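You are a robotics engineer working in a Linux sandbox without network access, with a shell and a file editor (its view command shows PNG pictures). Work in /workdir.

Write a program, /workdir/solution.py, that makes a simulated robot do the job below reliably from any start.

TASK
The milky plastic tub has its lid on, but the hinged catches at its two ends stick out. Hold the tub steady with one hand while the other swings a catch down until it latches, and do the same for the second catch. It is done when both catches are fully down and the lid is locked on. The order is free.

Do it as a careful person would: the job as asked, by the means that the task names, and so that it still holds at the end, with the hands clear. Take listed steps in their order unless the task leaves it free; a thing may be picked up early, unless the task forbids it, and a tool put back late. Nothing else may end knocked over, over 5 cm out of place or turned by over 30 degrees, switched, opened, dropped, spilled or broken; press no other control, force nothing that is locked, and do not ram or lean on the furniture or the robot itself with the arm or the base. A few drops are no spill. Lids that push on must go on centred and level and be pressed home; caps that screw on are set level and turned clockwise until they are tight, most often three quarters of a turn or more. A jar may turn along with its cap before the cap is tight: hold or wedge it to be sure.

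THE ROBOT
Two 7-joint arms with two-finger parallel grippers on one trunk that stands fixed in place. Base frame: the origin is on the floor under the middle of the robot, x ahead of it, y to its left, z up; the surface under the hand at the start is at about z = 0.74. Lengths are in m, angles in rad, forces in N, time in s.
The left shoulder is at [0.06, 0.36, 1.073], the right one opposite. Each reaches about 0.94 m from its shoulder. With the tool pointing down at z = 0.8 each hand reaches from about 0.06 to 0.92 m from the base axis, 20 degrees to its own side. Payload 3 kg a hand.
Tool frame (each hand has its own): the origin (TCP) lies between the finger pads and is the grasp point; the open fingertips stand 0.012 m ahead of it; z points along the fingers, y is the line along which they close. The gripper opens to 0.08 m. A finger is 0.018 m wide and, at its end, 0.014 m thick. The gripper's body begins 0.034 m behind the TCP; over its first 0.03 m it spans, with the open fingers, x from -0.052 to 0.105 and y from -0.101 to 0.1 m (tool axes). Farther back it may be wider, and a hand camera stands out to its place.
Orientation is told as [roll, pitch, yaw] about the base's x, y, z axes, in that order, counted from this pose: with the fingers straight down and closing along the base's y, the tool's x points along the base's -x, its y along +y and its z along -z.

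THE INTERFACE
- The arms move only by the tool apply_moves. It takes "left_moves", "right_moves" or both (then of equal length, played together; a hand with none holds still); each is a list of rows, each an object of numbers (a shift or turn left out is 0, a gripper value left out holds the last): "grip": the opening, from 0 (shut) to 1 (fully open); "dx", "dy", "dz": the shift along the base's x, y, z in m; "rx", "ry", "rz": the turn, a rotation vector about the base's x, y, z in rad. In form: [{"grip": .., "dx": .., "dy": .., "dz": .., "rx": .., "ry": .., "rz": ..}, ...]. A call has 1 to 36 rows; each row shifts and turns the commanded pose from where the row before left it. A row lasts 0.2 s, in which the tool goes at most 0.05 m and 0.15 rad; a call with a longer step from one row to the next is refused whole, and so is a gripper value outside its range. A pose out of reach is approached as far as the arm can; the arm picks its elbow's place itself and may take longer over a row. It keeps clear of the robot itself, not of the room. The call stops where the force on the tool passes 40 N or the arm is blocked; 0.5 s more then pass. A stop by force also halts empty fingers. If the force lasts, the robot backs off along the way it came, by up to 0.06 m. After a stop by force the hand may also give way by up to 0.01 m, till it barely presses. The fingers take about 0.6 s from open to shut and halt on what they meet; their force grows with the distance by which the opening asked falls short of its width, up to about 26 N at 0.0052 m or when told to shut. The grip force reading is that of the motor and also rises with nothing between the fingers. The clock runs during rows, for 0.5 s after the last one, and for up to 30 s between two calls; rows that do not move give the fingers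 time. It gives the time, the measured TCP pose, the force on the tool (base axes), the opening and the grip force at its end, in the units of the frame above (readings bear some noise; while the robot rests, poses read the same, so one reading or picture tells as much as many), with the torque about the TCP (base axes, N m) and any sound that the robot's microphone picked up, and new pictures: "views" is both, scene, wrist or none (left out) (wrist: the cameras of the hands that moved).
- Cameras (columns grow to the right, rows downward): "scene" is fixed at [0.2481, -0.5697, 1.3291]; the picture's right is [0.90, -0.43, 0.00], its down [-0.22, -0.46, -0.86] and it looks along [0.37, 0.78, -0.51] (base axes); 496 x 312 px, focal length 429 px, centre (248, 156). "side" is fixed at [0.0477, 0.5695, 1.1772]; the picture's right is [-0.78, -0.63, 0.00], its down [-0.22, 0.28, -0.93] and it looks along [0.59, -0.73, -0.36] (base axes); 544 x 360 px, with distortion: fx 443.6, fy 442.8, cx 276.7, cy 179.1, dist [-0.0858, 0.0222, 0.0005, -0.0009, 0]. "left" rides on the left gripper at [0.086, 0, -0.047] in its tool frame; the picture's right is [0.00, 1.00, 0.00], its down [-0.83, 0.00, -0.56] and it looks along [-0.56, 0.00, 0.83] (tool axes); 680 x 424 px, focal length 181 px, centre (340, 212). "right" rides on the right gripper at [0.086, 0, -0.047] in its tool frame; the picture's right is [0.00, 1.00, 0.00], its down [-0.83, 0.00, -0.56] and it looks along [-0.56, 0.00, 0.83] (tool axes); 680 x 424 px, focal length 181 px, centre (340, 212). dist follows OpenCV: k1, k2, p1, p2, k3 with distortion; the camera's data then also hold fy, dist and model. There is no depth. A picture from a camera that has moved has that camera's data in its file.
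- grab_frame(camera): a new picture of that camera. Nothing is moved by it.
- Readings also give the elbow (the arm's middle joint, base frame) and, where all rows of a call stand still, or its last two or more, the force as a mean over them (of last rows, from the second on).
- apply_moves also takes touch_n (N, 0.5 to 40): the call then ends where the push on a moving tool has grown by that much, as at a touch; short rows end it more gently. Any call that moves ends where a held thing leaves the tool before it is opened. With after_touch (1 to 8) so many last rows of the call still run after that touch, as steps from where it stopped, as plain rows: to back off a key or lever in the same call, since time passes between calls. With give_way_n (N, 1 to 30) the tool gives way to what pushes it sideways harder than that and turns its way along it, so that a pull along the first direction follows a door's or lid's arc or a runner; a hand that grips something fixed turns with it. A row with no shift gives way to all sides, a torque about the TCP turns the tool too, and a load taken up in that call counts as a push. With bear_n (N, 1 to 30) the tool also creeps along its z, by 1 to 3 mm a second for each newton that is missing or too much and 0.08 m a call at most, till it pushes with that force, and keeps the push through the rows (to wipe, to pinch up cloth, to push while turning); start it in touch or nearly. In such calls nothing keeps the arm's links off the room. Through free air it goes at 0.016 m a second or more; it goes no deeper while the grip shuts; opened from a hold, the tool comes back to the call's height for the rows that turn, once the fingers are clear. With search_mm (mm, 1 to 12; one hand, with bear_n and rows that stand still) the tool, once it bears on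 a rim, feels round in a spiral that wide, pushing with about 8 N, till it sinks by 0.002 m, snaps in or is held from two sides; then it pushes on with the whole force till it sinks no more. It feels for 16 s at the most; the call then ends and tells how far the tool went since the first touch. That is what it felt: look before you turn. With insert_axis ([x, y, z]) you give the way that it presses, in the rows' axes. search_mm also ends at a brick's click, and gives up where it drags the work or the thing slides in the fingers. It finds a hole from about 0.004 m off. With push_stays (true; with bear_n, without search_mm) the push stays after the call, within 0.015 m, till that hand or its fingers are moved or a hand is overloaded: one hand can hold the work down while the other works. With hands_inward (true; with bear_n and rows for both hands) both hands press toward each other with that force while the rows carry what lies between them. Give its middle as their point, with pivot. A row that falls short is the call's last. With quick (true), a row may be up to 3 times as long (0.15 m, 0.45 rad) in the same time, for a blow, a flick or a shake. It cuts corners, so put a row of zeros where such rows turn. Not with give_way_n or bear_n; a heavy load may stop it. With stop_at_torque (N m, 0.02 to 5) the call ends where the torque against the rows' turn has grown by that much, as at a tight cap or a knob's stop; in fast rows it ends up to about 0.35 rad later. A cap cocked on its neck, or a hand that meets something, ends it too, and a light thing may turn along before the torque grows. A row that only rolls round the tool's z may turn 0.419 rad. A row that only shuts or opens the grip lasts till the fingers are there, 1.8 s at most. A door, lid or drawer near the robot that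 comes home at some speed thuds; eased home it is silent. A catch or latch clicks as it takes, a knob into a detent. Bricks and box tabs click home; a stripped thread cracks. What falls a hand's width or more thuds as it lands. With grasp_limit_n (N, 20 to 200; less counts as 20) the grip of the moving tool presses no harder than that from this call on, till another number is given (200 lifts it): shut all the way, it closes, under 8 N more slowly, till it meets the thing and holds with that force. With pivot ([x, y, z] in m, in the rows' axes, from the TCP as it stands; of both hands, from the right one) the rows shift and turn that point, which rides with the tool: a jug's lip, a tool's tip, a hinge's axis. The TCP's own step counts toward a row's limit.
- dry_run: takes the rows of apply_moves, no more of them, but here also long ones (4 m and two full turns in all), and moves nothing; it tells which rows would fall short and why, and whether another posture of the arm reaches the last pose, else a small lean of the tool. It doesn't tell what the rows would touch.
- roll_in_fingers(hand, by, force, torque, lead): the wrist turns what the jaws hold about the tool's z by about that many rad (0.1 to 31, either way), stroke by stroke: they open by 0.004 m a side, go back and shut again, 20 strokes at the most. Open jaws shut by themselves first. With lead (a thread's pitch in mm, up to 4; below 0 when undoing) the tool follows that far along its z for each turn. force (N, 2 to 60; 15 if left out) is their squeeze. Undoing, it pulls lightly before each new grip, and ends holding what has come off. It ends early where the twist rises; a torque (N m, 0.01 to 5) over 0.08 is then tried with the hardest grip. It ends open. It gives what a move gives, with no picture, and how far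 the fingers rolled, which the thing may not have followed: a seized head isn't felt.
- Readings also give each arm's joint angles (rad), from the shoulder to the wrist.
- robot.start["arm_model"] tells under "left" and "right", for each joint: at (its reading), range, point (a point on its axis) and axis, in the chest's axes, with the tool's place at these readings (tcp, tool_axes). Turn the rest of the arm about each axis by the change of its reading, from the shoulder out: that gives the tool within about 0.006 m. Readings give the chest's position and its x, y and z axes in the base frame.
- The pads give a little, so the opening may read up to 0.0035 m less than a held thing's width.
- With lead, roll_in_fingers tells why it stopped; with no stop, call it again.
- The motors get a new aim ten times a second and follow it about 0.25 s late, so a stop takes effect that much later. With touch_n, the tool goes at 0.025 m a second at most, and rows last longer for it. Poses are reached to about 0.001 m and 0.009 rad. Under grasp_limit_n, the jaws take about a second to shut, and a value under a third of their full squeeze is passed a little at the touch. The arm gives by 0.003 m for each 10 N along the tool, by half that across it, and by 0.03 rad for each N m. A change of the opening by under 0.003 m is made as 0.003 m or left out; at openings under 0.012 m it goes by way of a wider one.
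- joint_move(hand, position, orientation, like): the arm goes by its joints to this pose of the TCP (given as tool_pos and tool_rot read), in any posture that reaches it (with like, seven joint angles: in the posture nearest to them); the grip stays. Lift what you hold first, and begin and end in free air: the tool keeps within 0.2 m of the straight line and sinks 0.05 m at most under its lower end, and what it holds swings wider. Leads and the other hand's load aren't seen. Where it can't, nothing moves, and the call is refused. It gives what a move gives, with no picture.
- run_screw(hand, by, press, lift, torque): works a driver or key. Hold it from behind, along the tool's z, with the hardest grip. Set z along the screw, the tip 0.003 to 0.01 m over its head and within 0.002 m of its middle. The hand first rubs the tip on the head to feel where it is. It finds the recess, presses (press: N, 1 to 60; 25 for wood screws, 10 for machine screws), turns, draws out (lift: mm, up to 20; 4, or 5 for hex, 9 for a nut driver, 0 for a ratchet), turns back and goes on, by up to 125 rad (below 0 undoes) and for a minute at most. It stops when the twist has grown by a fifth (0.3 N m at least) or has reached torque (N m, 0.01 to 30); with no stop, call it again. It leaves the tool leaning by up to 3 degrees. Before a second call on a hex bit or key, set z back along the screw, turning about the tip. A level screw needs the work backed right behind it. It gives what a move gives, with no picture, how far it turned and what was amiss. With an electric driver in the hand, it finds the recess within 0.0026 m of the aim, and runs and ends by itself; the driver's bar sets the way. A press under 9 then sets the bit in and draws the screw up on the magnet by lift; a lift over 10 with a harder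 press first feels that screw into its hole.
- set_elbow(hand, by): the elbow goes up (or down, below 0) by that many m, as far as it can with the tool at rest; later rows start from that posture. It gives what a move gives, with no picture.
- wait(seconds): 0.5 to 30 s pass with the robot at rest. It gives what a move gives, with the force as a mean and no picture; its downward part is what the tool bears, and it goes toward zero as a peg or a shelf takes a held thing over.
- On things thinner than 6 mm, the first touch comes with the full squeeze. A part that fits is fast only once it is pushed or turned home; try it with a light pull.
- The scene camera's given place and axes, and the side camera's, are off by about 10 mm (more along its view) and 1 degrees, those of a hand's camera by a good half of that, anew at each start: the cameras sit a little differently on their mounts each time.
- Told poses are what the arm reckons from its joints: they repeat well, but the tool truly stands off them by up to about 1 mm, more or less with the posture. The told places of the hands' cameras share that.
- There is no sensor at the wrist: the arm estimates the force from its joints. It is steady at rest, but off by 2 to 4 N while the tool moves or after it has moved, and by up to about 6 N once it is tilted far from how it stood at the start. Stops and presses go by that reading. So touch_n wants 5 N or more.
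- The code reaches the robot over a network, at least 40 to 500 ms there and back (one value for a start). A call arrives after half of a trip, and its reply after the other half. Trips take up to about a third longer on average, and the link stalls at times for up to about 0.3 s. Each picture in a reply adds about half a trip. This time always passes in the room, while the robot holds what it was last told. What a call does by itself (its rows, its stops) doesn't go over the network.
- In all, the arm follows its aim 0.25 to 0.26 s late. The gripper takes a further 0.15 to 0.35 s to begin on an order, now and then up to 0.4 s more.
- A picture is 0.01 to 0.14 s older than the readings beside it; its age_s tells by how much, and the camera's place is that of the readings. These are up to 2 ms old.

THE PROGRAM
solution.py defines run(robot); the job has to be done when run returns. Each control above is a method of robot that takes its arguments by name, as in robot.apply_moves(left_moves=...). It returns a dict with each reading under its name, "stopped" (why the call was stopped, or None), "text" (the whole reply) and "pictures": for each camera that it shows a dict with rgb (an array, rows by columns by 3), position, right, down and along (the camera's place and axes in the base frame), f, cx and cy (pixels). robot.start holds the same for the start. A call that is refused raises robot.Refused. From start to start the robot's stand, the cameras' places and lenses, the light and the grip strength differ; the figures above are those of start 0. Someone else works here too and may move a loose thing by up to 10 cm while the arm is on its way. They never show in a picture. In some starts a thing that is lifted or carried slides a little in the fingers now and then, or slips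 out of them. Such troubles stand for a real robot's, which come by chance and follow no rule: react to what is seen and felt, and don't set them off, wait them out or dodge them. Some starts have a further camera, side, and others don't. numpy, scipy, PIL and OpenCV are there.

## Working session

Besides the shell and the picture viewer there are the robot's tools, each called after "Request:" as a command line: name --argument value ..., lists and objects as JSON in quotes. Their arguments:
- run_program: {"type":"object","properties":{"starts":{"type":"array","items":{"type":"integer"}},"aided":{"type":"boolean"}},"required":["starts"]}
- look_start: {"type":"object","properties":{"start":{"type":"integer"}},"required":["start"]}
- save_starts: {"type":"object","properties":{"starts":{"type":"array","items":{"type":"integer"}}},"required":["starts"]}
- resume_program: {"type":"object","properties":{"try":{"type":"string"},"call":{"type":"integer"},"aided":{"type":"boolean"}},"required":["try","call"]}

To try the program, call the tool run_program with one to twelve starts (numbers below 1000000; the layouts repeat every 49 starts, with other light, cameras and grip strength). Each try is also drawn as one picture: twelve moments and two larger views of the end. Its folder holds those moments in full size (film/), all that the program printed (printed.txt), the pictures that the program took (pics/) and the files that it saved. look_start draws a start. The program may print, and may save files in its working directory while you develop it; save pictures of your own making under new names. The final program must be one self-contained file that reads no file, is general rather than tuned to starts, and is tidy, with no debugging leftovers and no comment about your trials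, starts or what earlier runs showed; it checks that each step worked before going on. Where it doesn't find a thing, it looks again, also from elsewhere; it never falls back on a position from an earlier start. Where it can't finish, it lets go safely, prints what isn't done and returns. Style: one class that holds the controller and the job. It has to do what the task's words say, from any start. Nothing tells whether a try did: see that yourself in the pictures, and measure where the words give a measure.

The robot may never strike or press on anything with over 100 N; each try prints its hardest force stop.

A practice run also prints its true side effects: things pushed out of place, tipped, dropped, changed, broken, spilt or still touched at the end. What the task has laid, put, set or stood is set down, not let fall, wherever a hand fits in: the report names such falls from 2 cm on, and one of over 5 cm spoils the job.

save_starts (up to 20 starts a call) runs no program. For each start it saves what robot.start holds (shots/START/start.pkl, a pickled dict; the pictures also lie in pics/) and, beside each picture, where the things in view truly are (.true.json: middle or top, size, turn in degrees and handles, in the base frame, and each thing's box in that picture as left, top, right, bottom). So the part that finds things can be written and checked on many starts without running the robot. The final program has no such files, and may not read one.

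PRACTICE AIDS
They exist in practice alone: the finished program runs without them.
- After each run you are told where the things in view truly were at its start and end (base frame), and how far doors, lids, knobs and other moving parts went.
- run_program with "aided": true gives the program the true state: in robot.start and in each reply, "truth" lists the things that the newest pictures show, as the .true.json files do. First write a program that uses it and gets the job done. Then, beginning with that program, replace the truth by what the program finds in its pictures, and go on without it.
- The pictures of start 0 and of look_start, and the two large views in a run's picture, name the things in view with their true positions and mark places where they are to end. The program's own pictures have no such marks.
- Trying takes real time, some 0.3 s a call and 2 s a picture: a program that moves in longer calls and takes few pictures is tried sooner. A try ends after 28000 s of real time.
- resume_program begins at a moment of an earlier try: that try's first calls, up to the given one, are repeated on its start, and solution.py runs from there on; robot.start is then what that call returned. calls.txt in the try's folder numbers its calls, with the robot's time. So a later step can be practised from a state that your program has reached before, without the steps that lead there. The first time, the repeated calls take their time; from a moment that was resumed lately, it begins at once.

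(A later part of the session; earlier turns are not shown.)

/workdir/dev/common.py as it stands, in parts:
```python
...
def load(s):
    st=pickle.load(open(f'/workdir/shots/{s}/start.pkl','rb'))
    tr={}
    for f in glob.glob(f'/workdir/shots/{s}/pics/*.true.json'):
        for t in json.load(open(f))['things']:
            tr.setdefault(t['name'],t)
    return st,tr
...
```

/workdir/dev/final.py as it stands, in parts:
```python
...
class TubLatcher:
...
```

Request:
run_program --starts '[14,15,16,17,18,19]' --aided true

```text
start 14: the program ran to its end; ended at 120 s after 53 calls; force stops 0; side effects: spares tub was pushed out of place; picture: runs/008_start14/film.png
truly, at the start (base frame, m): milky spares tub middle [0.58, 0.05, 0.755], turned -90.0 degrees; right catch of the spares tub middle [0.579, -0.021, 0.775], turned to 90.0 degrees (shut 0.0, open 90.0); left catch of the spares tub middle [0.579, 0.121, 0.775], turned to 90.0 degrees (shut 0.0, open 90.0); wheelset middle [0.636, -0.137, 0.752], turned -71.0 degrees; wheel on axle middle [0.658, -0.141, 0.749], turned -115.0 degrees; plain wheel middle [0.665, -0.169, 0.748], turned -42.0 degrees; insulated wheel middle [0.631, -0.157, 0.746], turned -75.0 degrees; insulated wheel middle [0.645, -0.165, 0.746], turned -80.0 degrees; insulated wheel middle [0.649, -0.151, 0.746], turned -65.0 degrees; bench scale tare button middle [0.504, 0.315, 0.759], slid to -0.0 (shut 0.0, open 0.002); insulated wheel middle [0.656, -0.183, 0.746], turned -38.0 degrees; insulated wheel middle [0.667, -0.156, 0.746], turned -31.0 degrees; open-frame motor middle [0.543, -0.152, 0.755], turned -109.0 degrees; coupler middle [0.581, -0.159, 0.746], turned -43.0 degrees; motor worm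 middle [0.542, -0.17, 0.755], turned to 0.0 degrees (shut 0.0, open 360.0); coupler middle [0.571, -0.168, 0.746], turned -48.0 degrees
truly, at the end (base frame, m): milky spares tub middle [0.631, -0.007, 0.755], turned -57.0 degrees; right catch of the spares tub middle [0.667, -0.062, 0.763], turned to -0.0 degrees (shut 0.0, open 90.0); left catch of the spares tub middle [0.594, 0.048, 0.763], turned to -0.0 degrees (shut 0.0, open 90.0); spares tub lid middle [0.631, -0.007, 0.771], turned -57.0 degrees; wheelset middle [0.636, -0.137, 0.752], turned -71.0 degrees; wheel on axle middle [0.658, -0.141, 0.749], turned -115.0 degrees; pinion shaft middle [0.67, -0.138, 0.748], turned -89.0 degrees; geared axle middle [0.684, -0.156, 0.748], turned -5.0 degrees; insulated wheel middle [0.649, -0.151, 0.746], turned -65.0 degrees; spare coupler middle [0.618, 0.033, 0.744], turned -112.0 degrees; insulated wheel middle [0.667, -0.156, 0.746], turned -31.0 degrees; insulated wheel middle [0.631, -0.157, 0.746], turned -75.0 degrees; motor lead middle [0.572, -0.116, 0.745]; plain wheel middle [0.665, -0.169, 0.748], turned -42.0 degrees; insulated wheel middle [0.645, -0.165, 0.746], turned -80.0 degrees; plain wheel middle [0.661, -0.169, 0.746], turned -90.0 degrees
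truly, parts that move: right catch of the spares tub turns from 0 (shut) to 90 (open) degrees: 90 at the start, -0 to 90 on the way, -0 at the end; left catch of the spares tub turns from 0 (shut) to 90 (open) degrees: 90 at the start, -0 to 90 on the way, -0 at the end; bench scale tare button slides from 0 (shut) to 2 (open) mm: -0 at the start, -0 to -0 on the way, -0 at the end; motor worm turns from 0 (shut) to 360 (open) degrees: 0 at the start, 0 to 0 on the way, 0 at the end; tool drawer slides from 0 (shut) to 320 (open) mm: 85 at the start, 85 to 85 on the way, 85 at the end
plan 19 [ 0.049 -0.06 ] 34
The left catch reaches 17 mm beyond the lid.
The right catch reaches 17 mm beyond the lid.
The left catch was swung down and clicked.
The left catch reaches 2 mm beyond the lid.
The right catch reaches 17 mm beyond the lid.
shoved at 68.9
Setback: the holding hand felt no lid
The left catch reaches 3 mm beyond the lid.
The right catch reaches 17 mm beyond the lid.
The right catch was swung down and clicked.
The left catch reaches 3 mm beyond the lid.
The right catch reaches 2 mm beyond the lid.
Done: both catches are down and the lid is locked on.
tub [ 0.6303 -0.0062  0.7714  0.5806] stays 2

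start 15: the program ran to its end; ended at 109 s after 54 calls; force stops 0; side effects: spares tub was pushed out of place; picture: runs/008_start15/film.png
truly, at the start (base frame, m): milky spares tub middle [0.53, -0.05, 0.755], turned -90.0 degrees; right catch of the spares tub middle [0.529, -0.121, 0.775], turned to 90.0 degrees (shut 0.0, open 90.0); left catch of the spares tub middle [0.529, 0.021, 0.775], turned to 90.0 degrees (shut 0.0, open 90.0); motor worm middle [0.492, -0.27, 0.755], turned to 0.0 degrees (shut 0.0, open 360.0); motor worm middle [0.438, -0.269, 0.755], turned to -0.0 degrees (shut 0.0, open 360.0); open-frame motor middle [0.442, -0.248, 0.755], turned -89.0 degrees; open-frame motor middle [0.493, -0.252, 0.755], turned -109.0 degrees; motor lead middle [0.478, -0.231, 0.756]; upper pantograph arm middle [0.45, -0.294, 0.748], turned to -0.0 degrees (shut -3.0, open 100.0); pantograph shoe middle [0.441, -0.295, 0.749], slid to -0.0 (shut 0.0, open 0.021); lower pantograph arm middle [0.452, -0.294, 0.747], turned to -0.0 degrees (shut -3.0, open 50.0); dull pantograph middle [0.441, -0.295, 0.745], turned -82.0 degrees; motor lead middle [0.486, -0.227, 0.749]; bogie side frame middle [0.479, -0.32, 0.747], turned -91.0 degrees; bogie side frame middle [0.495, -0.313, 0.747], turned 87.0 degrees; pantograph shoe middle [0.43, -0.324, 0.749], slid to -0.0 (shut 0.0, open 0.021)
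truly, at the end (base frame, m): milky spares tub middle [0.592, -0.025, 0.755], turned -62.0 degrees; right catch of the spares tub middle [0.623, -0.084, 0.763], turned to -0.0 degrees (shut 0.0, open 90.0); left catch of the spares tub middle [0.561, 0.034, 0.763], turned to -0.0 degrees (shut 0.0, open 90.0); spares tub lid middle [0.592, -0.025, 0.771], turned -62.0 degrees; bench scale tare button middle [0.454, 0.215, 0.759], slid to -0.0 (shut 0.0, open 0.002); bench scale middle [0.54, 0.27, 0.749], turned -90.0 degrees; brass cover plate middle [0.626, 0.055, 0.742], turned -74.0 degrees; wheelset middle [0.586, -0.237, 0.752], turned -71.0 degrees; toothbrush middle [0.69, 0.05, 0.748], turned -95.0 degrees; pinion shaft middle [0.62, -0.238, 0.748], turned -89.0 degrees; wheel on axle middle [0.608, -0.241, 0.749], turned -115.0 degrees; art brush middle [0.75, 0.035, 0.745], turned -82.0 degrees; motor lead middle [0.522, -0.216, 0.745]; geared axle middle [0.634, -0.256, 0.748], turned -5.0 degrees; insulated wheel middle [0.599, -0.251, 0.746], turned -65.0 degrees; insulated wheel middle [0.617, -0.256, 0.746], turned -31.0 degrees
truly, parts that move: right catch of the spares tub turns from 0 (shut) to 90 (open) degrees: 90 at the start, -0 to 90 on the way, -0 at the end; left catch of the spares tub turns from 0 (shut) to 90 (open) degrees: 90 at the start, -0 to 90 on the way, -0 at the end; motor worm turns from 0 (shut) to 360 (open) degrees: 0 at the start, 0 to 0 on the way, 0 at the end; motor worm turns from 0 (shut) to 360 (open) degrees: -0 at the start, -0 to -0 on the way, -0 at the end; upper pantograph arm turns from -3 (shut) to 100 (open) degrees: -0 at the start, -0 to -0 on the way, -0 at the end; pantograph shoe slides from 0 (shut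) to 21 (open) mm: -0 at the start, -0 to -0 on the way, -0 at the end; lower pantograph arm turns from -3 (shut) to 50 (open) degrees: -0 at the start, -0 to -0 on the way, -0 at the end; motor worm turns from 0 (shut) to 360 (open) degrees: 0 at the start, 0 to 0 on the way, 0 at the end
plan 20 [0.062 0.024] 28
The left catch reaches 17 mm beyond the lid.
The right catch reaches 16 mm beyond the lid.
The left catch was swung down and clicked.
The left catch reaches 2 mm beyond the lid.
The right catch reaches 16 mm beyond the lid.
shoved at 63.4
Setback: the tub is no longer centred under the holding hand
The left catch reaches 2 mm beyond the lid.
The right catch reaches 17 mm beyond the lid.
The right catch was swung down and clicked.
The left catch reaches 2 mm beyond the lid.
The right catch reaches 2 mm beyond the lid.
Done: both catches are down and the lid is locked on.
tub [ 0.5919 -0.0244  0.7715  0.4851] stays 2

start 16: the program ran to its end; ended at 101 s after 45 calls; force stops 0; side effects: spares tub was pushed out of place; picture: runs/008_start16/film.png
truly, at the start (base frame, m): milky spares tub middle [0.48, 0.0, 0.755], turned -90.0 degrees; right catch of the spares tub middle [0.479, -0.071, 0.775], turned to 90.0 degrees (shut 0.0, open 90.0); left catch of the spares tub middle [0.479, 0.071, 0.775], turned to 90.0 degrees (shut 0.0, open 90.0); plain wheel middle [0.584, -0.229, 0.746], turned -70.0 degrees; plain wheel middle [0.565, -0.219, 0.748], turned -42.0 degrees; geared axle middle [0.584, -0.206, 0.748], turned -5.0 degrees; wheel on axle middle [0.558, -0.191, 0.749], turned -115.0 degrees; insulated wheel middle [0.556, -0.233, 0.746], turned -38.0 degrees; plain wheel middle [0.561, -0.219, 0.746], turned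 -90.0 degrees; locomotive body shell middle [0.561, -0.34, 0.761], turned -89.0 degrees; insulated wheel middle [0.567, -0.206, 0.746], turned -31.0 degrees; insulated wheel middle [0.545, -0.215, 0.746], turned -80.0 degrees; insulated wheel middle [0.549, -0.201, 0.746], turned -65.0 degrees; wheelset middle [0.536, -0.187, 0.752], turned -71.0 degrees; insulated wheel middle [0.531, -0.207, 0.746], turned -75.0 degrees; locomotive floor plate middle [0.514, -0.32, 0.75], turned -88.0 degrees
truly, at the end (base frame, m): milky spares tub middle [0.522, 0.031, 0.755], turned -72.0 degrees; right catch of the spares tub middle [0.542, -0.033, 0.763], turned to -0.0 degrees (shut 0.0, open 90.0); left catch of the spares tub middle [0.501, 0.094, 0.763], turned to -0.0 degrees (shut 0.0, open 90.0); spares tub lid middle [0.522, 0.031, 0.771], turned -72.0 degrees; bench scale tare button middle [0.404, 0.265, 0.759], slid to -0.0 (shut 0.0, open 0.002); bench scale middle [0.49, 0.32, 0.749], turned -90.0 degrees; brass cover plate middle [0.57, 0.102, 0.742], turned -84.0 degrees; wheelset middle [0.536, -0.187, 0.752], turned -71.0 degrees; motor lead middle [0.472, -0.166, 0.745]; wheel on axle middle [0.558, -0.191, 0.749], turned -115.0 degrees; motor lead middle [0.459, -0.189, 0.762]; toothbrush middle [0.64, 0.1, 0.748], turned -95.0 degrees; insulated wheel middle [0.549, -0.201, 0.746], turned -65.0 degrees; motor lead middle [0.436, -0.177, 0.749]; motor lead middle [0.428, -0.181, 0.756]; insulated wheel middle [0.531, -0.207, 0.746], turned -75.0 degrees
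truly, parts that move: right catch of the spares tub turns from 0 (shut) to 90 (open) degrees: 90 at the start, -0 to 90 on the way, -0 at the end; left catch of the spares tub turns from 0 (shut) to 90 (open) degrees: 90 at the start, -0 to 90 on the way, -0 at the end; motor worm turns from 0 (shut) to 360 (open) degrees: 0 at the start, 0 to 0 on the way, 0 at the end; bench scale tare button slides from 0 (shut) to 2 (open) mm: -0 at the start, -0 to -0 on the way, -0 at the end; tool drawer slides from 0 (shut) to 320 (open) mm: 85 at the start, 85 to 85 on the way, 85 at the end
plan 16 [0.042 0.033] 20
The left catch reaches 17 mm beyond the lid.
The right catch reaches 16 mm beyond the lid.
The left catch was swung down and clicked.
shoved at 63.0
The left catch reaches 2 mm beyond the lid.
The right catch reaches 16 mm beyond the lid.
The right catch was swung down and clicked.
The left catch reaches 2 mm beyond the lid.
The right catch reaches 2 mm beyond the lid.
Done: both catches are down and the lid is locked on.
tub [0.5218 0.0301 0.7714 0.3102] stays 2

start 17: the program ran to its end; ended at 95 s after 44 calls; force stops 0; side effects: spares tub was pushed out of place; picture: runs/008_start17/film.png
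truly, at the start (base frame, m): milky spares tub middle [0.53, 0.0, 0.755], turned -90.0 degrees; right catch of the spares tub middle [0.529, -0.071, 0.775], turned to 90.0 degrees (shut 0.0, open 90.0); left catch of the spares tub middle [0.529, 0.071, 0.775], turned to 90.0 degrees (shut 0.0, open 90.0); open-frame motor middle [0.493, -0.202, 0.755], turned -109.0 degrees; motor lead middle [0.478, -0.181, 0.756]; wheelset middle [0.586, -0.187, 0.752], turned -71.0 degrees; motor worm middle [0.492, -0.22, 0.755], turned to 0.0 degrees (shut 0.0, open 360.0); motor lead middle [0.522, -0.166, 0.745]; motor lead middle [0.486, -0.177, 0.749]; coupler middle [0.531, -0.209, 0.746], turned -43.0 degrees; coupler middle [0.521, -0.218, 0.746], turned -48.0 degrees; insulated wheel middle [0.581, -0.207, 0.746], turned -75.0 degrees; wheel on axle middle [0.608, -0.191, 0.749], turned -115.0 degrees; insulated wheel middle [0.599, -0.201, 0.746], turned -65.0 degrees; insulated wheel middle [0.595, -0.215, 0.746], turned -80.0 degrees; open-frame motor middle [0.442, -0.198, 0.755], turned -89.0 degrees
truly, at the end (base frame, m): milky spares tub middle [0.573, -0.044, 0.755], turned -114.0 degrees; right catch of the spares tub middle [0.545, -0.104, 0.763], turned to -0.0 degrees (shut 0.0, open 90.0); left catch of the spares tub middle [0.599, 0.017, 0.763], turned to -0.0 degrees (shut 0.0, open 90.0); spares tub lid middle [0.573, -0.044, 0.771], turned -114.0 degrees; toothbrush middle [0.69, 0.1, 0.748], turned -95.0 degrees; motor lead middle [0.509, -0.189, 0.762]; brass cover plate middle [0.615, 0.1, 0.742], turned -90.0 degrees; motor lead middle [0.522, -0.166, 0.745]; wheelset middle [0.586, -0.187, 0.752], turned -71.0 degrees; motor lead middle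 [0.478, -0.181, 0.756]; motor lead middle [0.486, -0.177, 0.749]; open-frame motor middle [0.493, -0.202, 0.755], turned -109.0 degrees; wheel on axle middle [0.608, -0.191, 0.749], turned -115.0 degrees; coupler middle [0.531, -0.209, 0.746], turned -43.0 degrees; insulated wheel middle [0.581, -0.207, 0.746], turned -75.0 degrees; insulated wheel middle [0.599, -0.201, 0.746], turned -65.0 degrees
truly, parts that move: right catch of the spares tub turns from 0 (shut) to 90 (open) degrees: 90 at the start, -0 to 90 on the way, -0 at the end; left catch of the spares tub turns from 0 (shut) to 90 (open) degrees: 90 at the start, -0 to 90 on the way, -0 at the end; motor worm turns from 0 (shut) to 360 (open) degrees: 0 at the start, 0 to 0 on the way, 0 at the end; bench scale tare button slides from 0 (shut) to 2 (open) mm: -0 at the start, -0 to -0 on the way, -0 at the end; tool drawer slides from 0 (shut) to 320 (open) mm: 85 at the start, 85 to 85 on the way, 85 at the end
plan 6 [ 0.042 -0.048] -27
The left catch reaches 16 mm beyond the lid.
The right catch reaches 16 mm beyond the lid.
shoved at 40.1
The left catch was swung down and clicked.
The left catch reaches 2 mm beyond the lid.
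The right catch reaches 16 mm beyond the lid.
The right catch was swung down and clicked.
The left catch reaches 2 mm beyond the lid.
The right catch reaches 2 mm beyond the lid.
Done: both catches are down and the lid is locked on.
tub [ 0.5739 -0.0439  0.7723 -0.4189] stays 2

start 18: the program ran to its end; ended at 103 s after 44 calls; force stops 0; side effects: none; picture: runs/008_start18/film.png
truly, at the start (base frame, m): milky spares tub middle [0.53, 0.05, 0.755], turned -90.0 degrees; right catch of the spares tub middle [0.529, -0.021, 0.775], turned to 90.0 degrees (shut 0.0, open 90.0); left catch of the spares tub middle [0.529, 0.121, 0.775], turned to 90.0 degrees (shut 0.0, open 90.0); wheel on axle middle [0.608, -0.141, 0.749], turned -115.0 degrees; geared axle middle [0.634, -0.156, 0.748], turned -5.0 degrees; plain wheel middle [0.615, -0.169, 0.748], turned -42.0 degrees; plain wheel middle [0.634, -0.179, 0.746], turned -70.0 degrees; insulated wheel middle [0.617, -0.156, 0.746], turned -31.0 degrees; wheelset middle [0.586, -0.137, 0.752], turned -71.0 degrees; insulated wheel middle [0.606, -0.183, 0.746], turned -38.0 degrees; insulated wheel middle [0.595, -0.165, 0.746], turned -80.0 degrees; insulated wheel middle [0.599, -0.151, 0.746], turned -65.0 degrees; insulated wheel middle [0.581, -0.157, 0.746], turned -75.0 degrees; locomotive body shell middle [0.611, -0.29, 0.761], turned -89.0 degrees; coupler middle [0.531, -0.159, 0.746], turned -43.0 degrees; locomotive floor plate middle [0.564, -0.27, 0.75], turned -88.0 degrees
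truly, at the end (base frame, m): milky spares tub middle [0.528, 0.098, 0.755], turned -73.0 degrees; right catch of the spares tub middle [0.546, 0.035, 0.763], turned to -0.0 degrees (shut 0.0, open 90.0); left catch of the spares tub middle [0.509, 0.162, 0.763], turned to -0.0 degrees (shut 0.0, open 90.0); spares tub lid middle [0.528, 0.098, 0.771], turned -73.0 degrees; bench scale tare button middle [0.454, 0.315, 0.759], slid to -0.0 (shut 0.0, open 0.002); bench scale middle [0.54, 0.37, 0.749], turned -90.0 degrees; brass cover plate middle [0.615, 0.15, 0.742], turned -90.0 degrees; motor lead middle [0.522, -0.116, 0.745]; motor lead middle [0.486, -0.127, 0.749]; motor lead middle [0.478, -0.131, 0.756]; wheelset middle [0.586, -0.137, 0.752], turned -71.0 degrees; toothbrush middle [0.69, 0.15, 0.748], turned -95.0 degrees; open-frame motor middle [0.493, -0.152, 0.755], turned -109.0 degrees; wheel on axle middle [0.608, -0.141, 0.749], turned -115.0 degrees; coupler middle [0.531, -0.159, 0.746], turned -43.0 degrees; insulated wheel middle [0.599, -0.151, 0.746], turned -65.0 degrees
truly, parts that move: right catch of the spares tub turns from 0 (shut) to 90 (open) degrees: 90 at the start, -0 to 90 on the way, -0 at the end; left catch of the spares tub turns from 0 (shut) to 90 (open) degrees: 90 at the start, -0 to 90 on the way, -0 at the end; motor worm turns from 0 (shut) to 360 (open) degrees: 0 at the start, 0 to 0 on the way, 0 at the end; tool drawer slides from 0 (shut) to 320 (open) mm: 85 at the start, 85 to 85 on the way, 85 at the end; bench scale tare button slides from 0 (shut) to 2 (open) mm: -0 at the start, -0 to -0 on the way, -0 at the end
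plan 4 [-0.004  0.049] 18
shoved at 35.7
The left catch reaches 16 mm beyond the lid.
The right catch reaches 16 mm beyond the lid.
The left catch was swung down and clicked.
The left catch reaches 2 mm beyond the lid.
The right catch reaches 16 mm beyond the lid.
The right catch was swung down and clicked.
The left catch reaches 2 mm beyond the lid.
The right catch reaches 2 mm beyond the lid.
Done: both catches are down and the lid is locked on.
tub [0.5275 0.0982 0.7715 0.2875] stays 2

start 19: the program ran to its end; ended at 122 s after 54 calls; force stops 0; side effects: none; picture: runs/008_start19/film.png
truly, at the start (base frame, m): milky spares tub middle [0.48, -0.05, 0.755], turned -90.0 degrees; right catch of the spares tub middle [0.479, -0.121, 0.775], turned to 90.0 degrees (shut 0.0, open 90.0); left catch of the spares tub middle [0.479, 0.021, 0.775], turned to 90.0 degrees (shut 0.0, open 90.0); wheelset middle [0.536, -0.237, 0.752], turned -71.0 degrees; wheel on axle middle [0.558, -0.24, 0.749], turned -115.0 degrees; plain wheel middle [0.565, -0.269, 0.748], turned -42.0 degrees; insulated wheel middle [0.531, -0.257, 0.746], turned -75.0 degrees; insulated wheel middle [0.545, -0.265, 0.746], turned -80.0 degrees; insulated wheel middle [0.556, -0.283, 0.746], turned -38.0 degrees; insulated wheel middle [0.549, -0.251, 0.746], turned -65.0 degrees; insulated wheel middle [0.567, -0.256, 0.746], turned -31.0 degrees; geared axle middle [0.584, -0.256, 0.748], turned -5.0 degrees; pinion shaft middle [0.57, -0.237, 0.748], turned -89.0 degrees; motor worm middle [0.442, -0.27, 0.755], turned to 0.0 degrees (shut 0.0, open 360.0); open-frame motor middle [0.443, -0.252, 0.755], turned -109.0 degrees; coupler middle [0.481, -0.258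, 0.746], turned -43.0 degrees
truly, at the end (base frame, m): milky spares tub middle [0.492, -0.003, 0.755], turned -91.0 degrees; right catch of the spares tub middle [0.491, -0.069, 0.763], turned to -0.0 degrees (shut 0.0, open 90.0); left catch of the spares tub middle [0.493, 0.063, 0.763], turned to -0.0 degrees (shut 0.0, open 90.0); spares tub lid middle [0.492, -0.003, 0.771], turned -91.0 degrees; bench scale middle [0.49, 0.27, 0.749], turned -90.0 degrees; bench scale tare button middle [0.404, 0.215, 0.759], slid to -0.0 (shut 0.0, open 0.002); spare coupler middle [0.514, 0.014, 0.744], turned 64.0 degrees; brass cover plate middle [0.565, 0.05, 0.742], turned -90.0 degrees; motor lead middle [0.472, -0.215, 0.745]; pulse key of the magnet charger middle [0.688, 0.23, 0.774], slid to -0.0 (shut 0.0, open 0.002); motor lead middle [0.428, -0.23, 0.756]; wheelset middle [0.536, -0.237, 0.752], turned -71.0 degrees; open-frame motor middle [0.443, -0.252, 0.755], turned -109.0 degrees; pinion shaft middle [0.57, -0.237, 0.748], turned -89.0 degrees; wheel on axle middle [0.558, -0.24, 0.749], turned -115.0 degrees; toothbrush middle [0.64, 0.05, 0.748], turned -95.0 degrees
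truly, parts that move: right catch of the spares tub turns from 0 (shut) to 90 (open) degrees: 90 at the start, -0 to 90 on the way, -0 at the end; left catch of the spares tub turns from 0 (shut) to 90 (open) degrees: 90 at the start, -0 to 90 on the way, -0 at the end; motor worm turns from 0 (shut) to 360 (open) degrees: 0 at the start, 0 to 0 on the way, 0 at the end; bench scale tare button slides from 0 (shut) to 2 (open) mm: -0 at the start, -0 to -0 on the way, -0 at the end; tool drawer slides from 0 (shut) to 320 (open) mm: 85 at the start, 85 to 85 on the way, 85 at the end; pulse key of the magnet charger slides from 0 (shut) to 2 (open) mm: -0 at the start, -0 to -0 on the way, -0 at the end
plan 21 [0.011 0.047] -1
The left catch reaches 16 mm beyond the lid.
The right catch reaches 17 mm beyond the lid.
The left catch was swung down and clicked.
The left catch reaches 3 mm beyond the lid.
The right catch reaches 17 mm beyond the lid.
shoved at 74.6
Setback: the tub is no longer centred under the holding hand
The left catch reaches 2 mm beyond the lid.
The right catch reaches 17 mm beyond the lid.
The right catch was swung down and clicked.
The left catch reaches 2 mm beyond the lid.
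The right catch reaches 2 mm beyond the lid.
Done: both catches are down and the lid is locked on.
tub [ 0.4925 -0.0031  0.7712 -0.0182] stays 2
```

View /workdir/runs/008_start14/film.png

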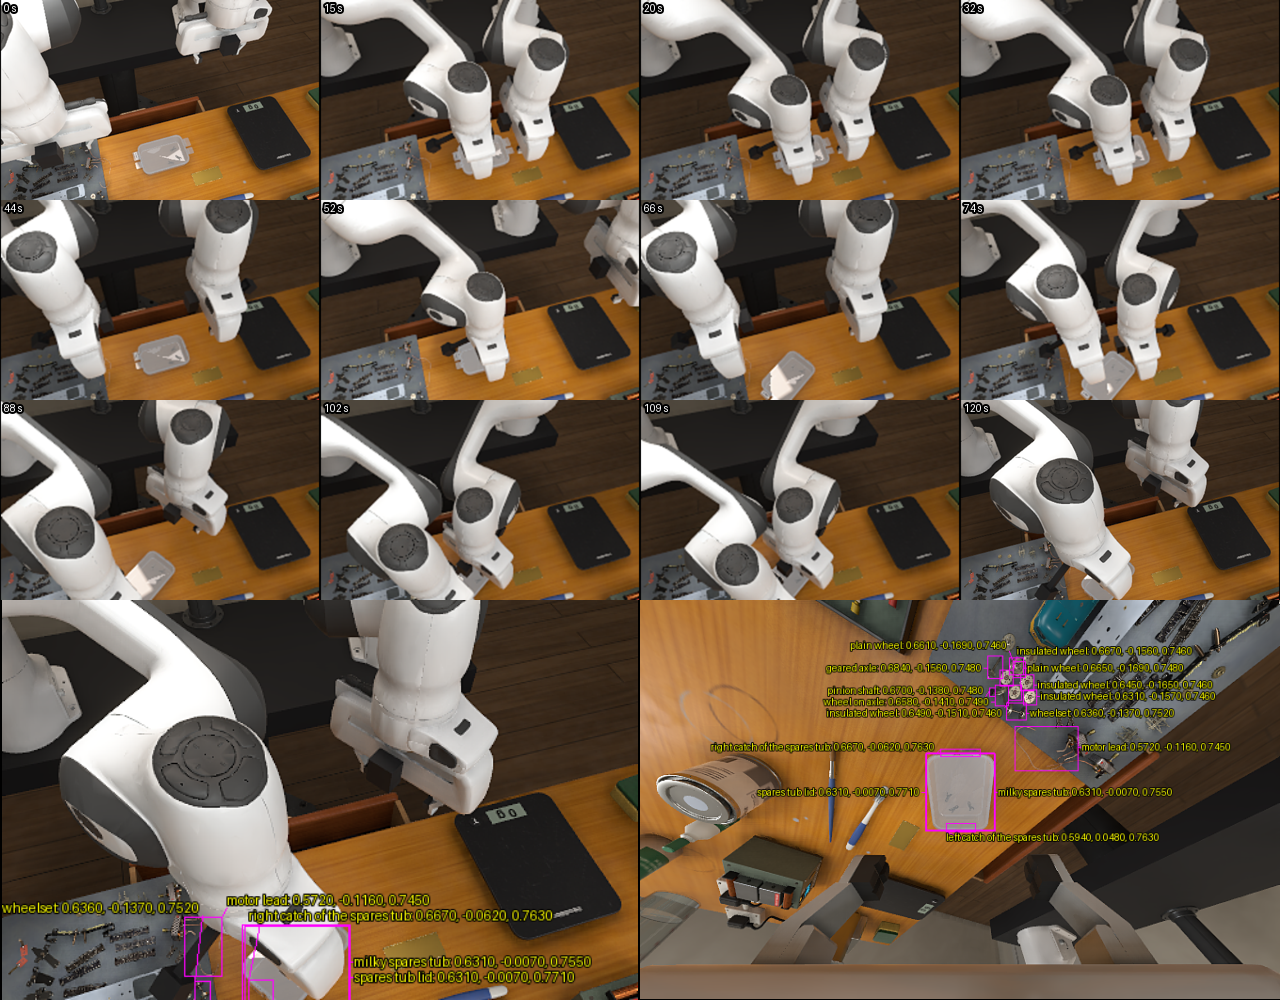

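```bash
cd /workdir && cat > dev/fault_tail.py <<'E'


# ---- development only: faults put into the replies
class Faulty:
    def __init__(self, robot, mode):
        self._r, self.mode, self.n = robot, mode, 0
        self.start = self.spoil(dict(robot.start), True)

    def __getattr__(self, name):
        return getattr(self._r, name)

    def spoil(self, reply, first=False):
        if (self.mode == "blind_start" and first) or self.mode == "blind":
            reply["pictures"] = {k: {**p, "rgb": np.zeros_like(p["rgb"])} for k, p in (reply.get("pictures") or {}).items()}
        if self.mode == "deaf":
            if reply.get("heard"):
                print("   (really heard", reply["heard"], ")")
            reply["heard"] = None
        return reply

    def apply_moves(self, **kw):
        self.n += 1
        if self.mode == "miss" and self.n == 12:
            # the swing goes only a third of the way
            for key in ("left_moves", "right_moves"):
                if key in kw:
                    kw[key] = kw[key][:4]
        r = self.spoil(self._r.apply_moves(**kw))
        if self.mode in ("deaf", "miss"):
            print("   ", self.n, r["stopped"], np.round(r["left_force"], 1), np.round(r["right_force"], 1), r.get("heard"))
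        return r


def run(robot):
    key = tuple(np.round(robot.start["left_tool_pos"], 3))
    mode = MODES.get(key, "blind_start")
    print("mode", mode)
    TubLatcher(Faulty(robot, mode)).run()
E
python3 - <<'E'
import pickle,numpy as np
modes={}
for s,m in ((20,'blind_start'),(21,'blind'),(22,'deaf'),(23,'miss')):
    d=pickle.load(open(f'/workdir/shots/{s}/start.pkl','rb'))
    modes[tuple(float(v) for v in np.round(d['left_tool_pos'],3))]=m
open('/workdir/solution.py','w').write(open('/workdir/dev/final.py').read()+open('/workdir/dev/fault_tail.py').read()+f"\nMODES={modes!r}\n")
print(modes)
E
```

```text
{(0.574, 0.274, 1.026): 'blind_start', (0.59, 0.227, 0.974): 'blind', (0.538, 0.264, 1.045): 'deaf', (0.595, 0.186, 0.994): 'miss'}
```

Request:
run_program --starts '[20,21,22,23]' --aided true

```text
start 20: the program ran to its end; ended at 59 s after 33 calls; force stops 0; side effects: none; picture: runs/009_start20/film.png
truly, at the start (base frame, m): milky spares tub middle [0.58, 0.05, 0.755], turned -90.0 degrees; right catch of the spares tub middle [0.579, -0.021, 0.775], turned to 90.0 degrees (shut 0.0, open 90.0); left catch of the spares tub middle [0.579, 0.121, 0.775], turned to 90.0 degrees (shut 0.0, open 90.0); bench scale tare button middle [0.504, 0.315, 0.759], slid to -0.0 (shut 0.0, open 0.002); bench scale middle [0.59, 0.37, 0.749], turned -90.0 degrees; open-frame motor middle [0.543, -0.152, 0.755], turned -109.0 degrees; motor lead middle [0.528, -0.13, 0.756]; open-frame motor middle [0.492, -0.148, 0.755], turned -89.0 degrees; motor worm middle [0.488, -0.169, 0.755], turned to -0.0 degrees (shut 0.0, open 360.0); motor lead middle [0.536, -0.127, 0.749]; coupler middle [0.571, -0.168, 0.746], turned -48.0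 degrees; coupler middle [0.581, -0.158, 0.746], turned -43.0 degrees; motor lead middle [0.572, -0.115, 0.745]; upper pantograph arm middle [0.5, -0.194, 0.748], turned to -0.0 degrees (shut -3.0, open 100.0); lower pantograph arm middle [0.502, -0.194, 0.747], turned to -0.0 degrees (shut -3.0, open 50.0); wheelset middle [0.636, -0.137, 0.752], turned -71.0 degrees
truly, at the end (base frame, m): milky spares tub middle [0.581, 0.051, 0.755], turned -90.0 degrees; right catch of the spares tub middle [0.58, -0.016, 0.763], turned to -0.0 degrees (shut 0.0, open 90.0); left catch of the spares tub middle [0.58, 0.117, 0.763], turned to -0.0 degrees (shut 0.0, open 90.0); spares tub lid middle [0.581, 0.051, 0.771], turned -90.0 degrees; bench scale tare button middle [0.504, 0.315, 0.759], slid to -0.0 (shut 0.0, open 0.002); bench scale middle [0.59, 0.37, 0.749], turned -90.0 degrees; motor lead middle [0.572, -0.115, 0.745]; motor lead middle [0.559, -0.139, 0.762]; motor lead middle [0.528, -0.13, 0.756]; motor lead middle [0.536, -0.127, 0.749]; wheelset middle [0.636, -0.137, 0.752], turned -71.0 degrees; open-frame motor middle [0.543, -0.152, 0.755], turned -109.0 degrees; brass cover plate middle [0.665, 0.15, 0.742], turned -90.0 degrees; coupler middle [0.581, -0.158, 0.746], turned -43.0 degrees; wheel on axle middle [0.658, -0.14, 0.749], turned -115.0 degrees; pinion shaft middle [0.67, -0.137, 0.748], turned -89.0 degrees
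truly, parts that move: right catch of the spares tub turns from 0 (shut) to 90 (open) degrees: 90 at the start, -0 to 90 on the way, -0 at the end; left catch of the spares tub turns from 0 (shut) to 90 (open) degrees: 90 at the start, -0 to 90 on the way, -0 at the end; bench scale tare button slides from 0 (shut) to 2 (open) mm: -0 at the start, -0 to -0 on the way, -0 at the end; motor worm turns from 0 (shut) to 360 (open) degrees: -0 at the start, -0 to -0 on the way, 0 at the end; upper pantograph arm turns from -3 (shut) to 100 (open) degrees: -0 at the start, -0 to -0 on the way, -0 at the end; lower pantograph arm turns from -3 (shut) to 50 (open) degrees: -0 at the start, -0 to -0 on the way, -0 at the end; motor worm turns from 0 (shut) to 360 (open) degrees: 0 at the start, 0 to 0 on the way, 0 at the end; motor worm turns from 0 (shut) to 360 (open) degrees: -0 at the start, -0 to -0 on the way, -0 at the end
mode blind_start
The left catch reaches 17 mm beyond the lid.
The right catch reaches 17 mm beyond the lid.
The left catch was swung down and clicked.
The left catch reaches 2 mm beyond the lid.
The right catch reaches 17 mm beyond the lid.
The right catch was swung down and clicked.
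The left catch reaches 2 mm beyond the lid.
The right catch reaches 2 mm beyond the lid.
Done: both catches are down and the lid is locked on.

start 21: the program ran to its end; ended at 16 s after 7 calls; force stops 0; side effects: none; picture: runs/009_start21/film.png
truly, at the start (base frame, m): milky spares tub middle [0.53, -0.05, 0.755], turned -90.0 degrees; right catch of the spares tub middle [0.529, -0.121, 0.775], turned to 90.0 degrees (shut 0.0, open 90.0); left catch of the spares tub middle [0.529, 0.021, 0.775], turned to 90.0 degrees (shut 0.0, open 90.0); motor lead middle [0.478, -0.231, 0.756]; open-frame motor middle [0.493, -0.252, 0.755], turned -109.0 degrees; open-frame motor middle [0.442, -0.248, 0.755], turned -89.0 degrees; motor worm middle [0.438, -0.269, 0.755], turned to -0.0 degrees (shut 0.0, open 360.0); motor lead middle [0.522, -0.216, 0.745]; coupler middle [0.521, -0.268, 0.746], turned -48.0 degrees; bench scale middle [0.54, 0.27, 0.749], turned -90.0 degrees; coupler middle [0.531, -0.259, 0.746], turned -43.0 degrees; pantograph shoe middle [0.441, -0.295, 0.749], slid to -0.0 (shut 0.0, open 0.021); dull pantograph middle [0.441, -0.295, 0.745], turned -82.0 degrees; bogie side frame middle [0.495, -0.313, 0.747], turned 87.0 degrees; bogie side frame middle [0.479, -0.32, 0.747], turned -91.0 degrees; wheelset middle [0.586, -0.237, 0.752], turned -71.0 degrees
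truly, at the end (base frame, m): milky spares tub middle [0.53, -0.05, 0.755], turned -90.0 degrees; right catch of the spares tub middle [0.529, -0.121, 0.775], turned to 90.0 degrees (shut 0.0, open 90.0); left catch of the spares tub middle [0.529, 0.021, 0.775], turned to 90.0 degrees (shut 0.0, open 90.0); spares tub lid middle [0.53, -0.05, 0.771], turned -90.0 degrees; locomotive body shell middle [0.611, -0.39, 0.761], turned -89.0 degrees; locomotive floor plate middle [0.564, -0.37, 0.75], turned -88.0 degrees; bogie side frame middle [0.514, -0.316, 0.747], turned -91.0 degrees; bogie side frame middle [0.54, -0.383, 0.747], turned -97.0 degrees; grey work pad top [0.548, -0.363, 0.744], turned -90.0 degrees; bogie side frame middle [0.514, -0.388, 0.747], turned -77.0 degrees; bogie side frame middle [0.495, -0.313, 0.747], turned 87.0 degrees; spare coupler middle [0.541, -0.009, 0.744], turned -145.0 degrees; motor worm middle [0.492, -0.27, 0.755], turned to 0.0 degrees (shut 0.0, open 360.0); spare coupler middle [0.513, -0.015, 0.744], turned -70.0 degrees; bogie side frame middle [0.496, -0.381, 0.747], turned -68.0 degrees; bogie side frame middle [0.479, -0.32, 0.747], turned -91.0 degrees
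truly, parts that move: right catch of the spares tub turns from 0 (shut) to 90 (open) degrees: 90 at the start, 90 to 90 on the way, 90 at the end; left catch of the spares tub turns from 0 (shut) to 90 (open) degrees: 90 at the start, 90 to 90 on the way, 90 at the end; motor worm turns from 0 (shut) to 360 (open) degrees: -0 at the start, -0 to -0 on the way, 0 at the end; pantograph shoe slides from 0 (shut) to 21 (open) mm: -0 at the start, -0 to -0 on the way, -0 at the end; bench scale tare button slides from 0 (shut) to 2 (open) mm: -0 at the start, -0 to -0 on the way, -0 at the end; pulse key of the magnet charger slides from 0 (shut) to 2 (open) mm: -0 at the start, -0 to -0 on the way, -0 at the end; bath lid turns from 0 (shut) to 105 (open) degrees: -0 at the start, -0 to -0 on the way, -0 at the end; start key of the bath slides from 0 (shut) to 2 (open) mm: -0 at the start, -0 to -0 on the way, -0 at the end
mode blind
The tub was not found.
Not done: not confirmed latched: the left and the right catch.

start 22: the program ran to its end; ended at 61 s after 35 calls; force stops 0; side effects: none; picture: runs/009_start22/film.png
truly, at the start (base frame, m): milky spares tub middle [0.48, 0.0, 0.755], turned -90.0 degrees; right catch of the spares tub middle [0.479, -0.071, 0.775], turned to 90.0 degrees (shut 0.0, open 90.0); left catch of the spares tub middle [0.479, 0.071, 0.775], turned to 90.0 degrees (shut 0.0, open 90.0); wheel on axle middle [0.558, -0.19, 0.749], turned -115.0 degrees; geared axle middle [0.584, -0.206, 0.748], turned -5.0 degrees; plain wheel middle [0.565, -0.219, 0.748], turned -42.0 degrees; plain wheel middle [0.584, -0.229, 0.746], turned -70.0 degrees; plain wheel middle [0.561, -0.219, 0.746], turned -90.0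 degrees; insulated wheel middle [0.567, -0.206, 0.746], turned -31.0 degrees; insulated wheel middle [0.556, -0.233, 0.746], turned -38.0 degrees; wheelset middle [0.536, -0.187, 0.752], turned -71.0 degrees; insulated wheel middle [0.545, -0.215, 0.746], turned -80.0 degrees; insulated wheel middle [0.549, -0.201, 0.746], turned -65.0 degrees; insulated wheel middle [0.531, -0.207, 0.746], turned -75.0 degrees; locomotive body shell middle [0.561, -0.34, 0.761], turned -89.0 degrees; locomotive floor plate middle [0.514, -0.32, 0.75], turned -88.0 degrees
truly, at the end (base frame, m): milky spares tub middle [0.481, 0.001, 0.755], turned -90.0 degrees; right catch of the spares tub middle [0.48, -0.066, 0.763], turned to -0.0 degrees (shut 0.0, open 90.0); left catch of the spares tub middle [0.48, 0.067, 0.763], turned to -0.0 degrees (shut 0.0, open 90.0); spares tub lid middle [0.481, 0.001, 0.771], turned -90.0 degrees; bench scale tare button middle [0.404, 0.265, 0.759], slid to -0.0 (shut 0.0, open 0.002); bench scale middle [0.49, 0.32, 0.749], turned -90.0 degrees; motor lead middle [0.472, -0.165, 0.745]; motor lead middle [0.459, -0.189, 0.762]; motor lead middle [0.428, -0.18, 0.756]; motor lead middle [0.436, -0.177, 0.749]; wheelset middle [0.536, -0.187, 0.752], turned -71.0 degrees; open-frame motor middle [0.443, -0.202, 0.755], turned -109.0 degrees; brass cover plate middle [0.565, 0.1, 0.742], turned -90.0 degrees; coupler middle [0.481, -0.208, 0.746], turned -43.0 degrees; wheel on axle middle [0.558, -0.19, 0.749], turned -115.0 degrees; pinion shaft middle [0.57, -0.187, 0.748], turned -89.0 degrees
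truly, parts that move: right catch of the spares tub turns from 0 (shut) to 90 (open) degrees: 90 at the start, -0 to 90 on the way, -0 at the end; left catch of the spares tub turns from 0 (shut) to 90 (open) degrees: 90 at the start, -0 to 90 on the way, -0 at the end; motor worm turns from 0 (shut) to 360 (open) degrees: 0 at the start, 0 to 0 on the way, 0 at the end; bench scale tare button slides from 0 (shut) to 2 (open) mm: -0 at the start, -0 to -0 on the way, -0 at the end; tool drawer slides from 0 (shut) to 320 (open) mm: 85 at the start, 85 to 85 on the way, 85 at the end
mode deaf
    1 None [0.1 0.  0. ] [-0.1  0.1 -0.1] None
    2 None [1.1 1.4 2.6] [1.2 0.8 1.5] None
    3 None [-0.5  1.1  2. ] [ 3.1 -0.4  1.2] None
    4 None [1.8 0.  1.8] [1.  0.  1.2] None
The left catch reaches 17 mm beyond the lid.
    5 None [-0.1  0.8  2.1] [0.1 0.7 0.7] None
The right catch reaches 16 mm beyond the lid.
    6 None [1.4 2.  2.6] [-0.1  1.   0.8] None
    7 None [1.4 2.1 2.5] [2.  1.1 0.5] None
    8 stopped in row 13 (right hand): the force on the tool changed by as much as was asked; the commanded pose now lies on the row's line, as far along as the tool got [1.3 2.  2.5] [-0.6  0.4  1.2] None
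    9 None [1.3 2.1 2.5] [-4.7 -3.2 14.7] None
    10 None [1.7 1.1 4.3] [-4.5 -2.8 14.4] None
    11 None [1.6 1.1 4.3] [-4.5 -2.9 14.5] None
   (really heard click )
    12 None [0.8 6.7 2.3] [-4.5 -3.1 14.5] None
    13 None [-0.8  9.6  3.4] [-4.2 -3.3 14.4] None
    14 None [-0.1  0.1  2.7] [-5.2 -1.8 17.9] None
    15 None [0.1 2.7 2.5] [-3.5 -0.7 13.4] None
The left catch was swung down but did not click.
    16 None [-0.1  2.5  2.5] [1.1 1.1 0. ] None
    17 None [0.6 1.6 3.7] [0.2 0.2 0.4] None
The left catch reaches 2 mm beyond the lid.
    18 None [-0.2  1.6  2.6] [-1.   0.   1.3] None
The right catch reaches 16 mm beyond the lid.
    19 None [2.4 0.8 3.6] [0.  2.2 0.3] None
    20 None [0.9 0.2 4.4] [-0.1  2.1  0.2] None
    21 stopped in row 13 (left hand): the force on the tool changed by as much as was asked; the commanded pose now lies on the row's line, as far along as the tool got [-0.1  0.9  2.7] [-0.1  2.   0.5] None
    22 None [-1.9  3.4 15.7] [-0.1  2.   0.5] None
    23 None [-1.9  3.3 15.8] [0.  0.7 2.4] None
    24 None [-1.9  3.2 15.7] [0.  0.7 2.4] None
   (really heard click )
    25 None [-1.7  3.5 15.5] [-1.  -4.5  1.3] None
    26 None [-1.8  3.6 15.8] [ 0.4 -7.1  1.5] None
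    27 None [-1.9  5.6 15.9] [  0.  -10.3   2.2] None
    28 None [-1.9  5.3 16. ] [ 1.   2.3 -0.3] None
    29 None [-2.   6.  16.4] [-1.2  0.8 -0.3] None
The right catch was swung down but did not click.
    30 None [-0.2  1.6  2.9] [-1.4  1.2  0.4] None
    31 None [0.8 0.4 1.3] [ 0.6  0.5 -0.2] None
The left catch reaches 2 mm beyond the lid.
    32 None [ 2.  -0.5  2.4] [-0.7 -0.8  1.2] None
The right catch reaches 3 mm beyond the lid.
    33 None [2.1 0.6 3.3] [1.6 0.6 0.8] None
Done: both catches are down and the lid is locked on.

start 23: the program ran to its end; ended at 83 s after 45 calls; force stops 0; side effects: none; picture: runs/009_start23/film.png
truly, at the start (base frame, m): milky spares tub middle [0.53, 0.0, 0.755], turned -90.0 degrees; right catch of the spares tub middle [0.529, -0.071, 0.775], turned to 90.0 degrees (shut 0.0, open 90.0); left catch of the spares tub middle [0.529, 0.071, 0.775], turned to 90.0 degrees (shut 0.0, open 90.0); wheelset middle [0.586, -0.187, 0.752], turned -71.0 degrees; insulated wheel middle [0.581, -0.207, 0.746], turned -75.0 degrees; wheel on axle middle [0.608, -0.191, 0.749], turned -115.0 degrees; open-frame motor middle [0.493, -0.202, 0.755], turned -109.0 degrees; motor worm middle [0.492, -0.22, 0.755], turned to 0.0 degrees (shut 0.0, open 360.0); insulated wheel middle [0.595, -0.215, 0.746], turned -80.0 degrees; plain wheel middle [0.615, -0.219, 0.748], turned -42.0 degrees; coupler middle [0.531, -0.209, 0.746], turned -43.0 degrees; insulated wheel middle [0.599, -0.201, 0.746], turned -65.0 degrees; insulated wheel middle [0.606, -0.233, 0.746], turned -38.0 degrees; coupler middle [0.521, -0.218, 0.746], turned -48.0 degrees; insulated wheel middle [0.617, -0.206, 0.746], turned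 -31.0 degrees; geared axle middle [0.634, -0.206, 0.748], turned -5.0 degrees
truly, at the end (base frame, m): milky spares tub middle [0.531, 0.0, 0.755], turned -90.0 degrees; right catch of the spares tub middle [0.531, -0.066, 0.763], turned to -0.0 degrees (shut 0.0, open 90.0); left catch of the spares tub middle [0.531, 0.066, 0.763], turned to -0.0 degrees (shut 0.0, open 90.0); spares tub lid middle [0.531, 0.0, 0.771], turned -90.0 degrees; bench scale tare button middle [0.454, 0.265, 0.759], slid to -0.0 (shut 0.0, open 0.002); bench scale middle [0.54, 0.32, 0.749], turned -90.0 degrees; motor lead middle [0.522, -0.166, 0.745]; motor lead middle [0.509, -0.189, 0.762]; motor lead middle [0.478, -0.181, 0.756]; motor lead middle [0.486, -0.177, 0.749]; wheelset middle [0.586, -0.187, 0.752], turned -71.0 degrees; brass cover plate middle [0.615, 0.1, 0.742], turned -90.0 degrees; open-frame motor middle [0.493, -0.202, 0.755], turned -109.0 degrees; coupler middle [0.531, -0.209, 0.746], turned -43.0 degrees; wheel on axle middle [0.608, -0.191, 0.749], turned -115.0 degrees; pinion shaft middle [0.62, -0.188, 0.748], turned -89.0 degrees
truly, parts that move: right catch of the spares tub turns from 0 (shut) to 90 (open) degrees: 90 at the start, -0 to 90 on the way, -0 at the end; left catch of the spares tub turns from 0 (shut) to 90 (open) degrees: 90 at the start, -0 to 90 on the way, -0 at the end; motor worm turns from 0 (shut) to 360 (open) degrees: 0 at the start, 0 to 0 on the way, 0 at the end; bench scale tare button slides from 0 (shut) to 2 (open) mm: -0 at the start, -0 to -0 on the way, -0 at the end; tool drawer slides from 0 (shut) to 320 (open) mm: 85 at the start, 85 to 85 on the way, 85 at the end
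 [-0.1 -1.3  2.8] None
    9 None [ 1.  -0.4  1. ] [-2.7 -2.4 15. ] None
    10 None [ 1.2 -0.1  1.1] [-2.9 -2.5 15. ] None
    11 None [1.2 0.  1.1] [-2.6 -2.4 15.2] None
    12 None [3.2 0.1 1.2] [-2.8 -2.6 15.4] None
    13 None [ 0.3 -1.6  1.5] [-3.  -2.6 15.4] None
    14 None [ 0.9  0.5 -0.9] [-2.3 -2.4 14.4] None
The left catch was swung down but did not click.
    15 None [ 1.2  0.6 -0.7] [-0.3  1.4  1. ] None
    16 None [1.1 0.6 1.1] [ 1.8 -0.8  1.8] None
The left catch reaches 14 mm beyond the lid.
    17 None [ 1.4 -0.6  1.3] [-0.4  0.7  1.8] None
The right catch reaches 17 mm beyond the lid.
    18 None [0.2 1.3 0.9] [-0.2  0.3 -0.2] None
    19 None [ 0.4 -0.1  0.4] [0.2 0.2 0.4] None
    20 stopped in row 13 (left hand): the force on the tool changed by as much as was asked; the commanded pose now lies on the row's line, as far along as the tool got [0.8 0.4 1. ] [0.1 0.5 0.2] None
    21 None [-2.   3.2 15.7] [0.2 0.4 0.2] None
    22 None [-2.   3.1 15.5] [-0.2  0.1  1.5] None
    23 None [-2.   3.2 15.7] [-0.5  0.   1.3] None
    24 None [-1.9  3.3 15.6] [-0.7 -8.3  1.9] click
    25 None [-2.1  3.6 15.8] [ 1.1 -2.3  1.1] None
    26 None [-1.7  3.2 15.1] [ 0.4 -1.1  1.3] None
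The right catch was swung down and clicked.
    27 None [ 0.5 -1.6 -0.4] [ 1.1 -0.8  1.1] None
    28 None [ 1.2  1.3 -0.1] [0.4 1.2 0.8] None
The left catch reaches 14 mm beyond the lid.
    29 None [-0.3  0.5 -0.9] [-0.3  0.8  1.9] None
The right catch reaches 2 mm beyond the lid.
    30 None [ 1.  -0.6  0.5] [ 0.6 -1.2  1.3] None
    31 None [ 1.1 -0.6  0.5] [ 0.9 -0.4  0.7] None
    32 stopped in row 12 (right hand): the force on the tool changed by as much as was asked; the commanded pose now lies on the row's line, as far along as the tool got [ 1.2 -0.7  0.5] [ 0.  -1.2  2.8] None
    33 None [ 1.2 -0.7  0.4] [-3.1 -2.  15.5] None
    34 None [ 0.9 -0.3  0.8] [-3.2 -2.1 16.1] None
    35 None [ 0.9 -0.2  0.7] [-2.9 -1.9 15.4] None
    36 None [1.1 5.4 1.1] [-2.8 -2.5 15.7] click
    37 None [ 1.1 -1.2  1.6] [-2.7 -2.3 15.4] None
    38 None [ 0.7 -0.5 -0.5] [-2.5 -2.1 15.2] None
The left catch was swung down and clicked.
    39 None [ 0.8 -0.6  0. ] [0.8 0.  1.8] None
    40 None [-0.3  0.3 -0.3] [-0.4  0.4  0.7] None
The left catch reaches 2 mm beyond the lid.
    41 None [ 0.4 -1.   0.1] [ 1.1 -1.1  1.7] None
The right catch reaches 2 mm beyond the lid.
    42 None [ 0.8 -0.7  0.6] [ 0.8 -0.6  1.1] None
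Done: both catches are down and the lid is locked on.
```

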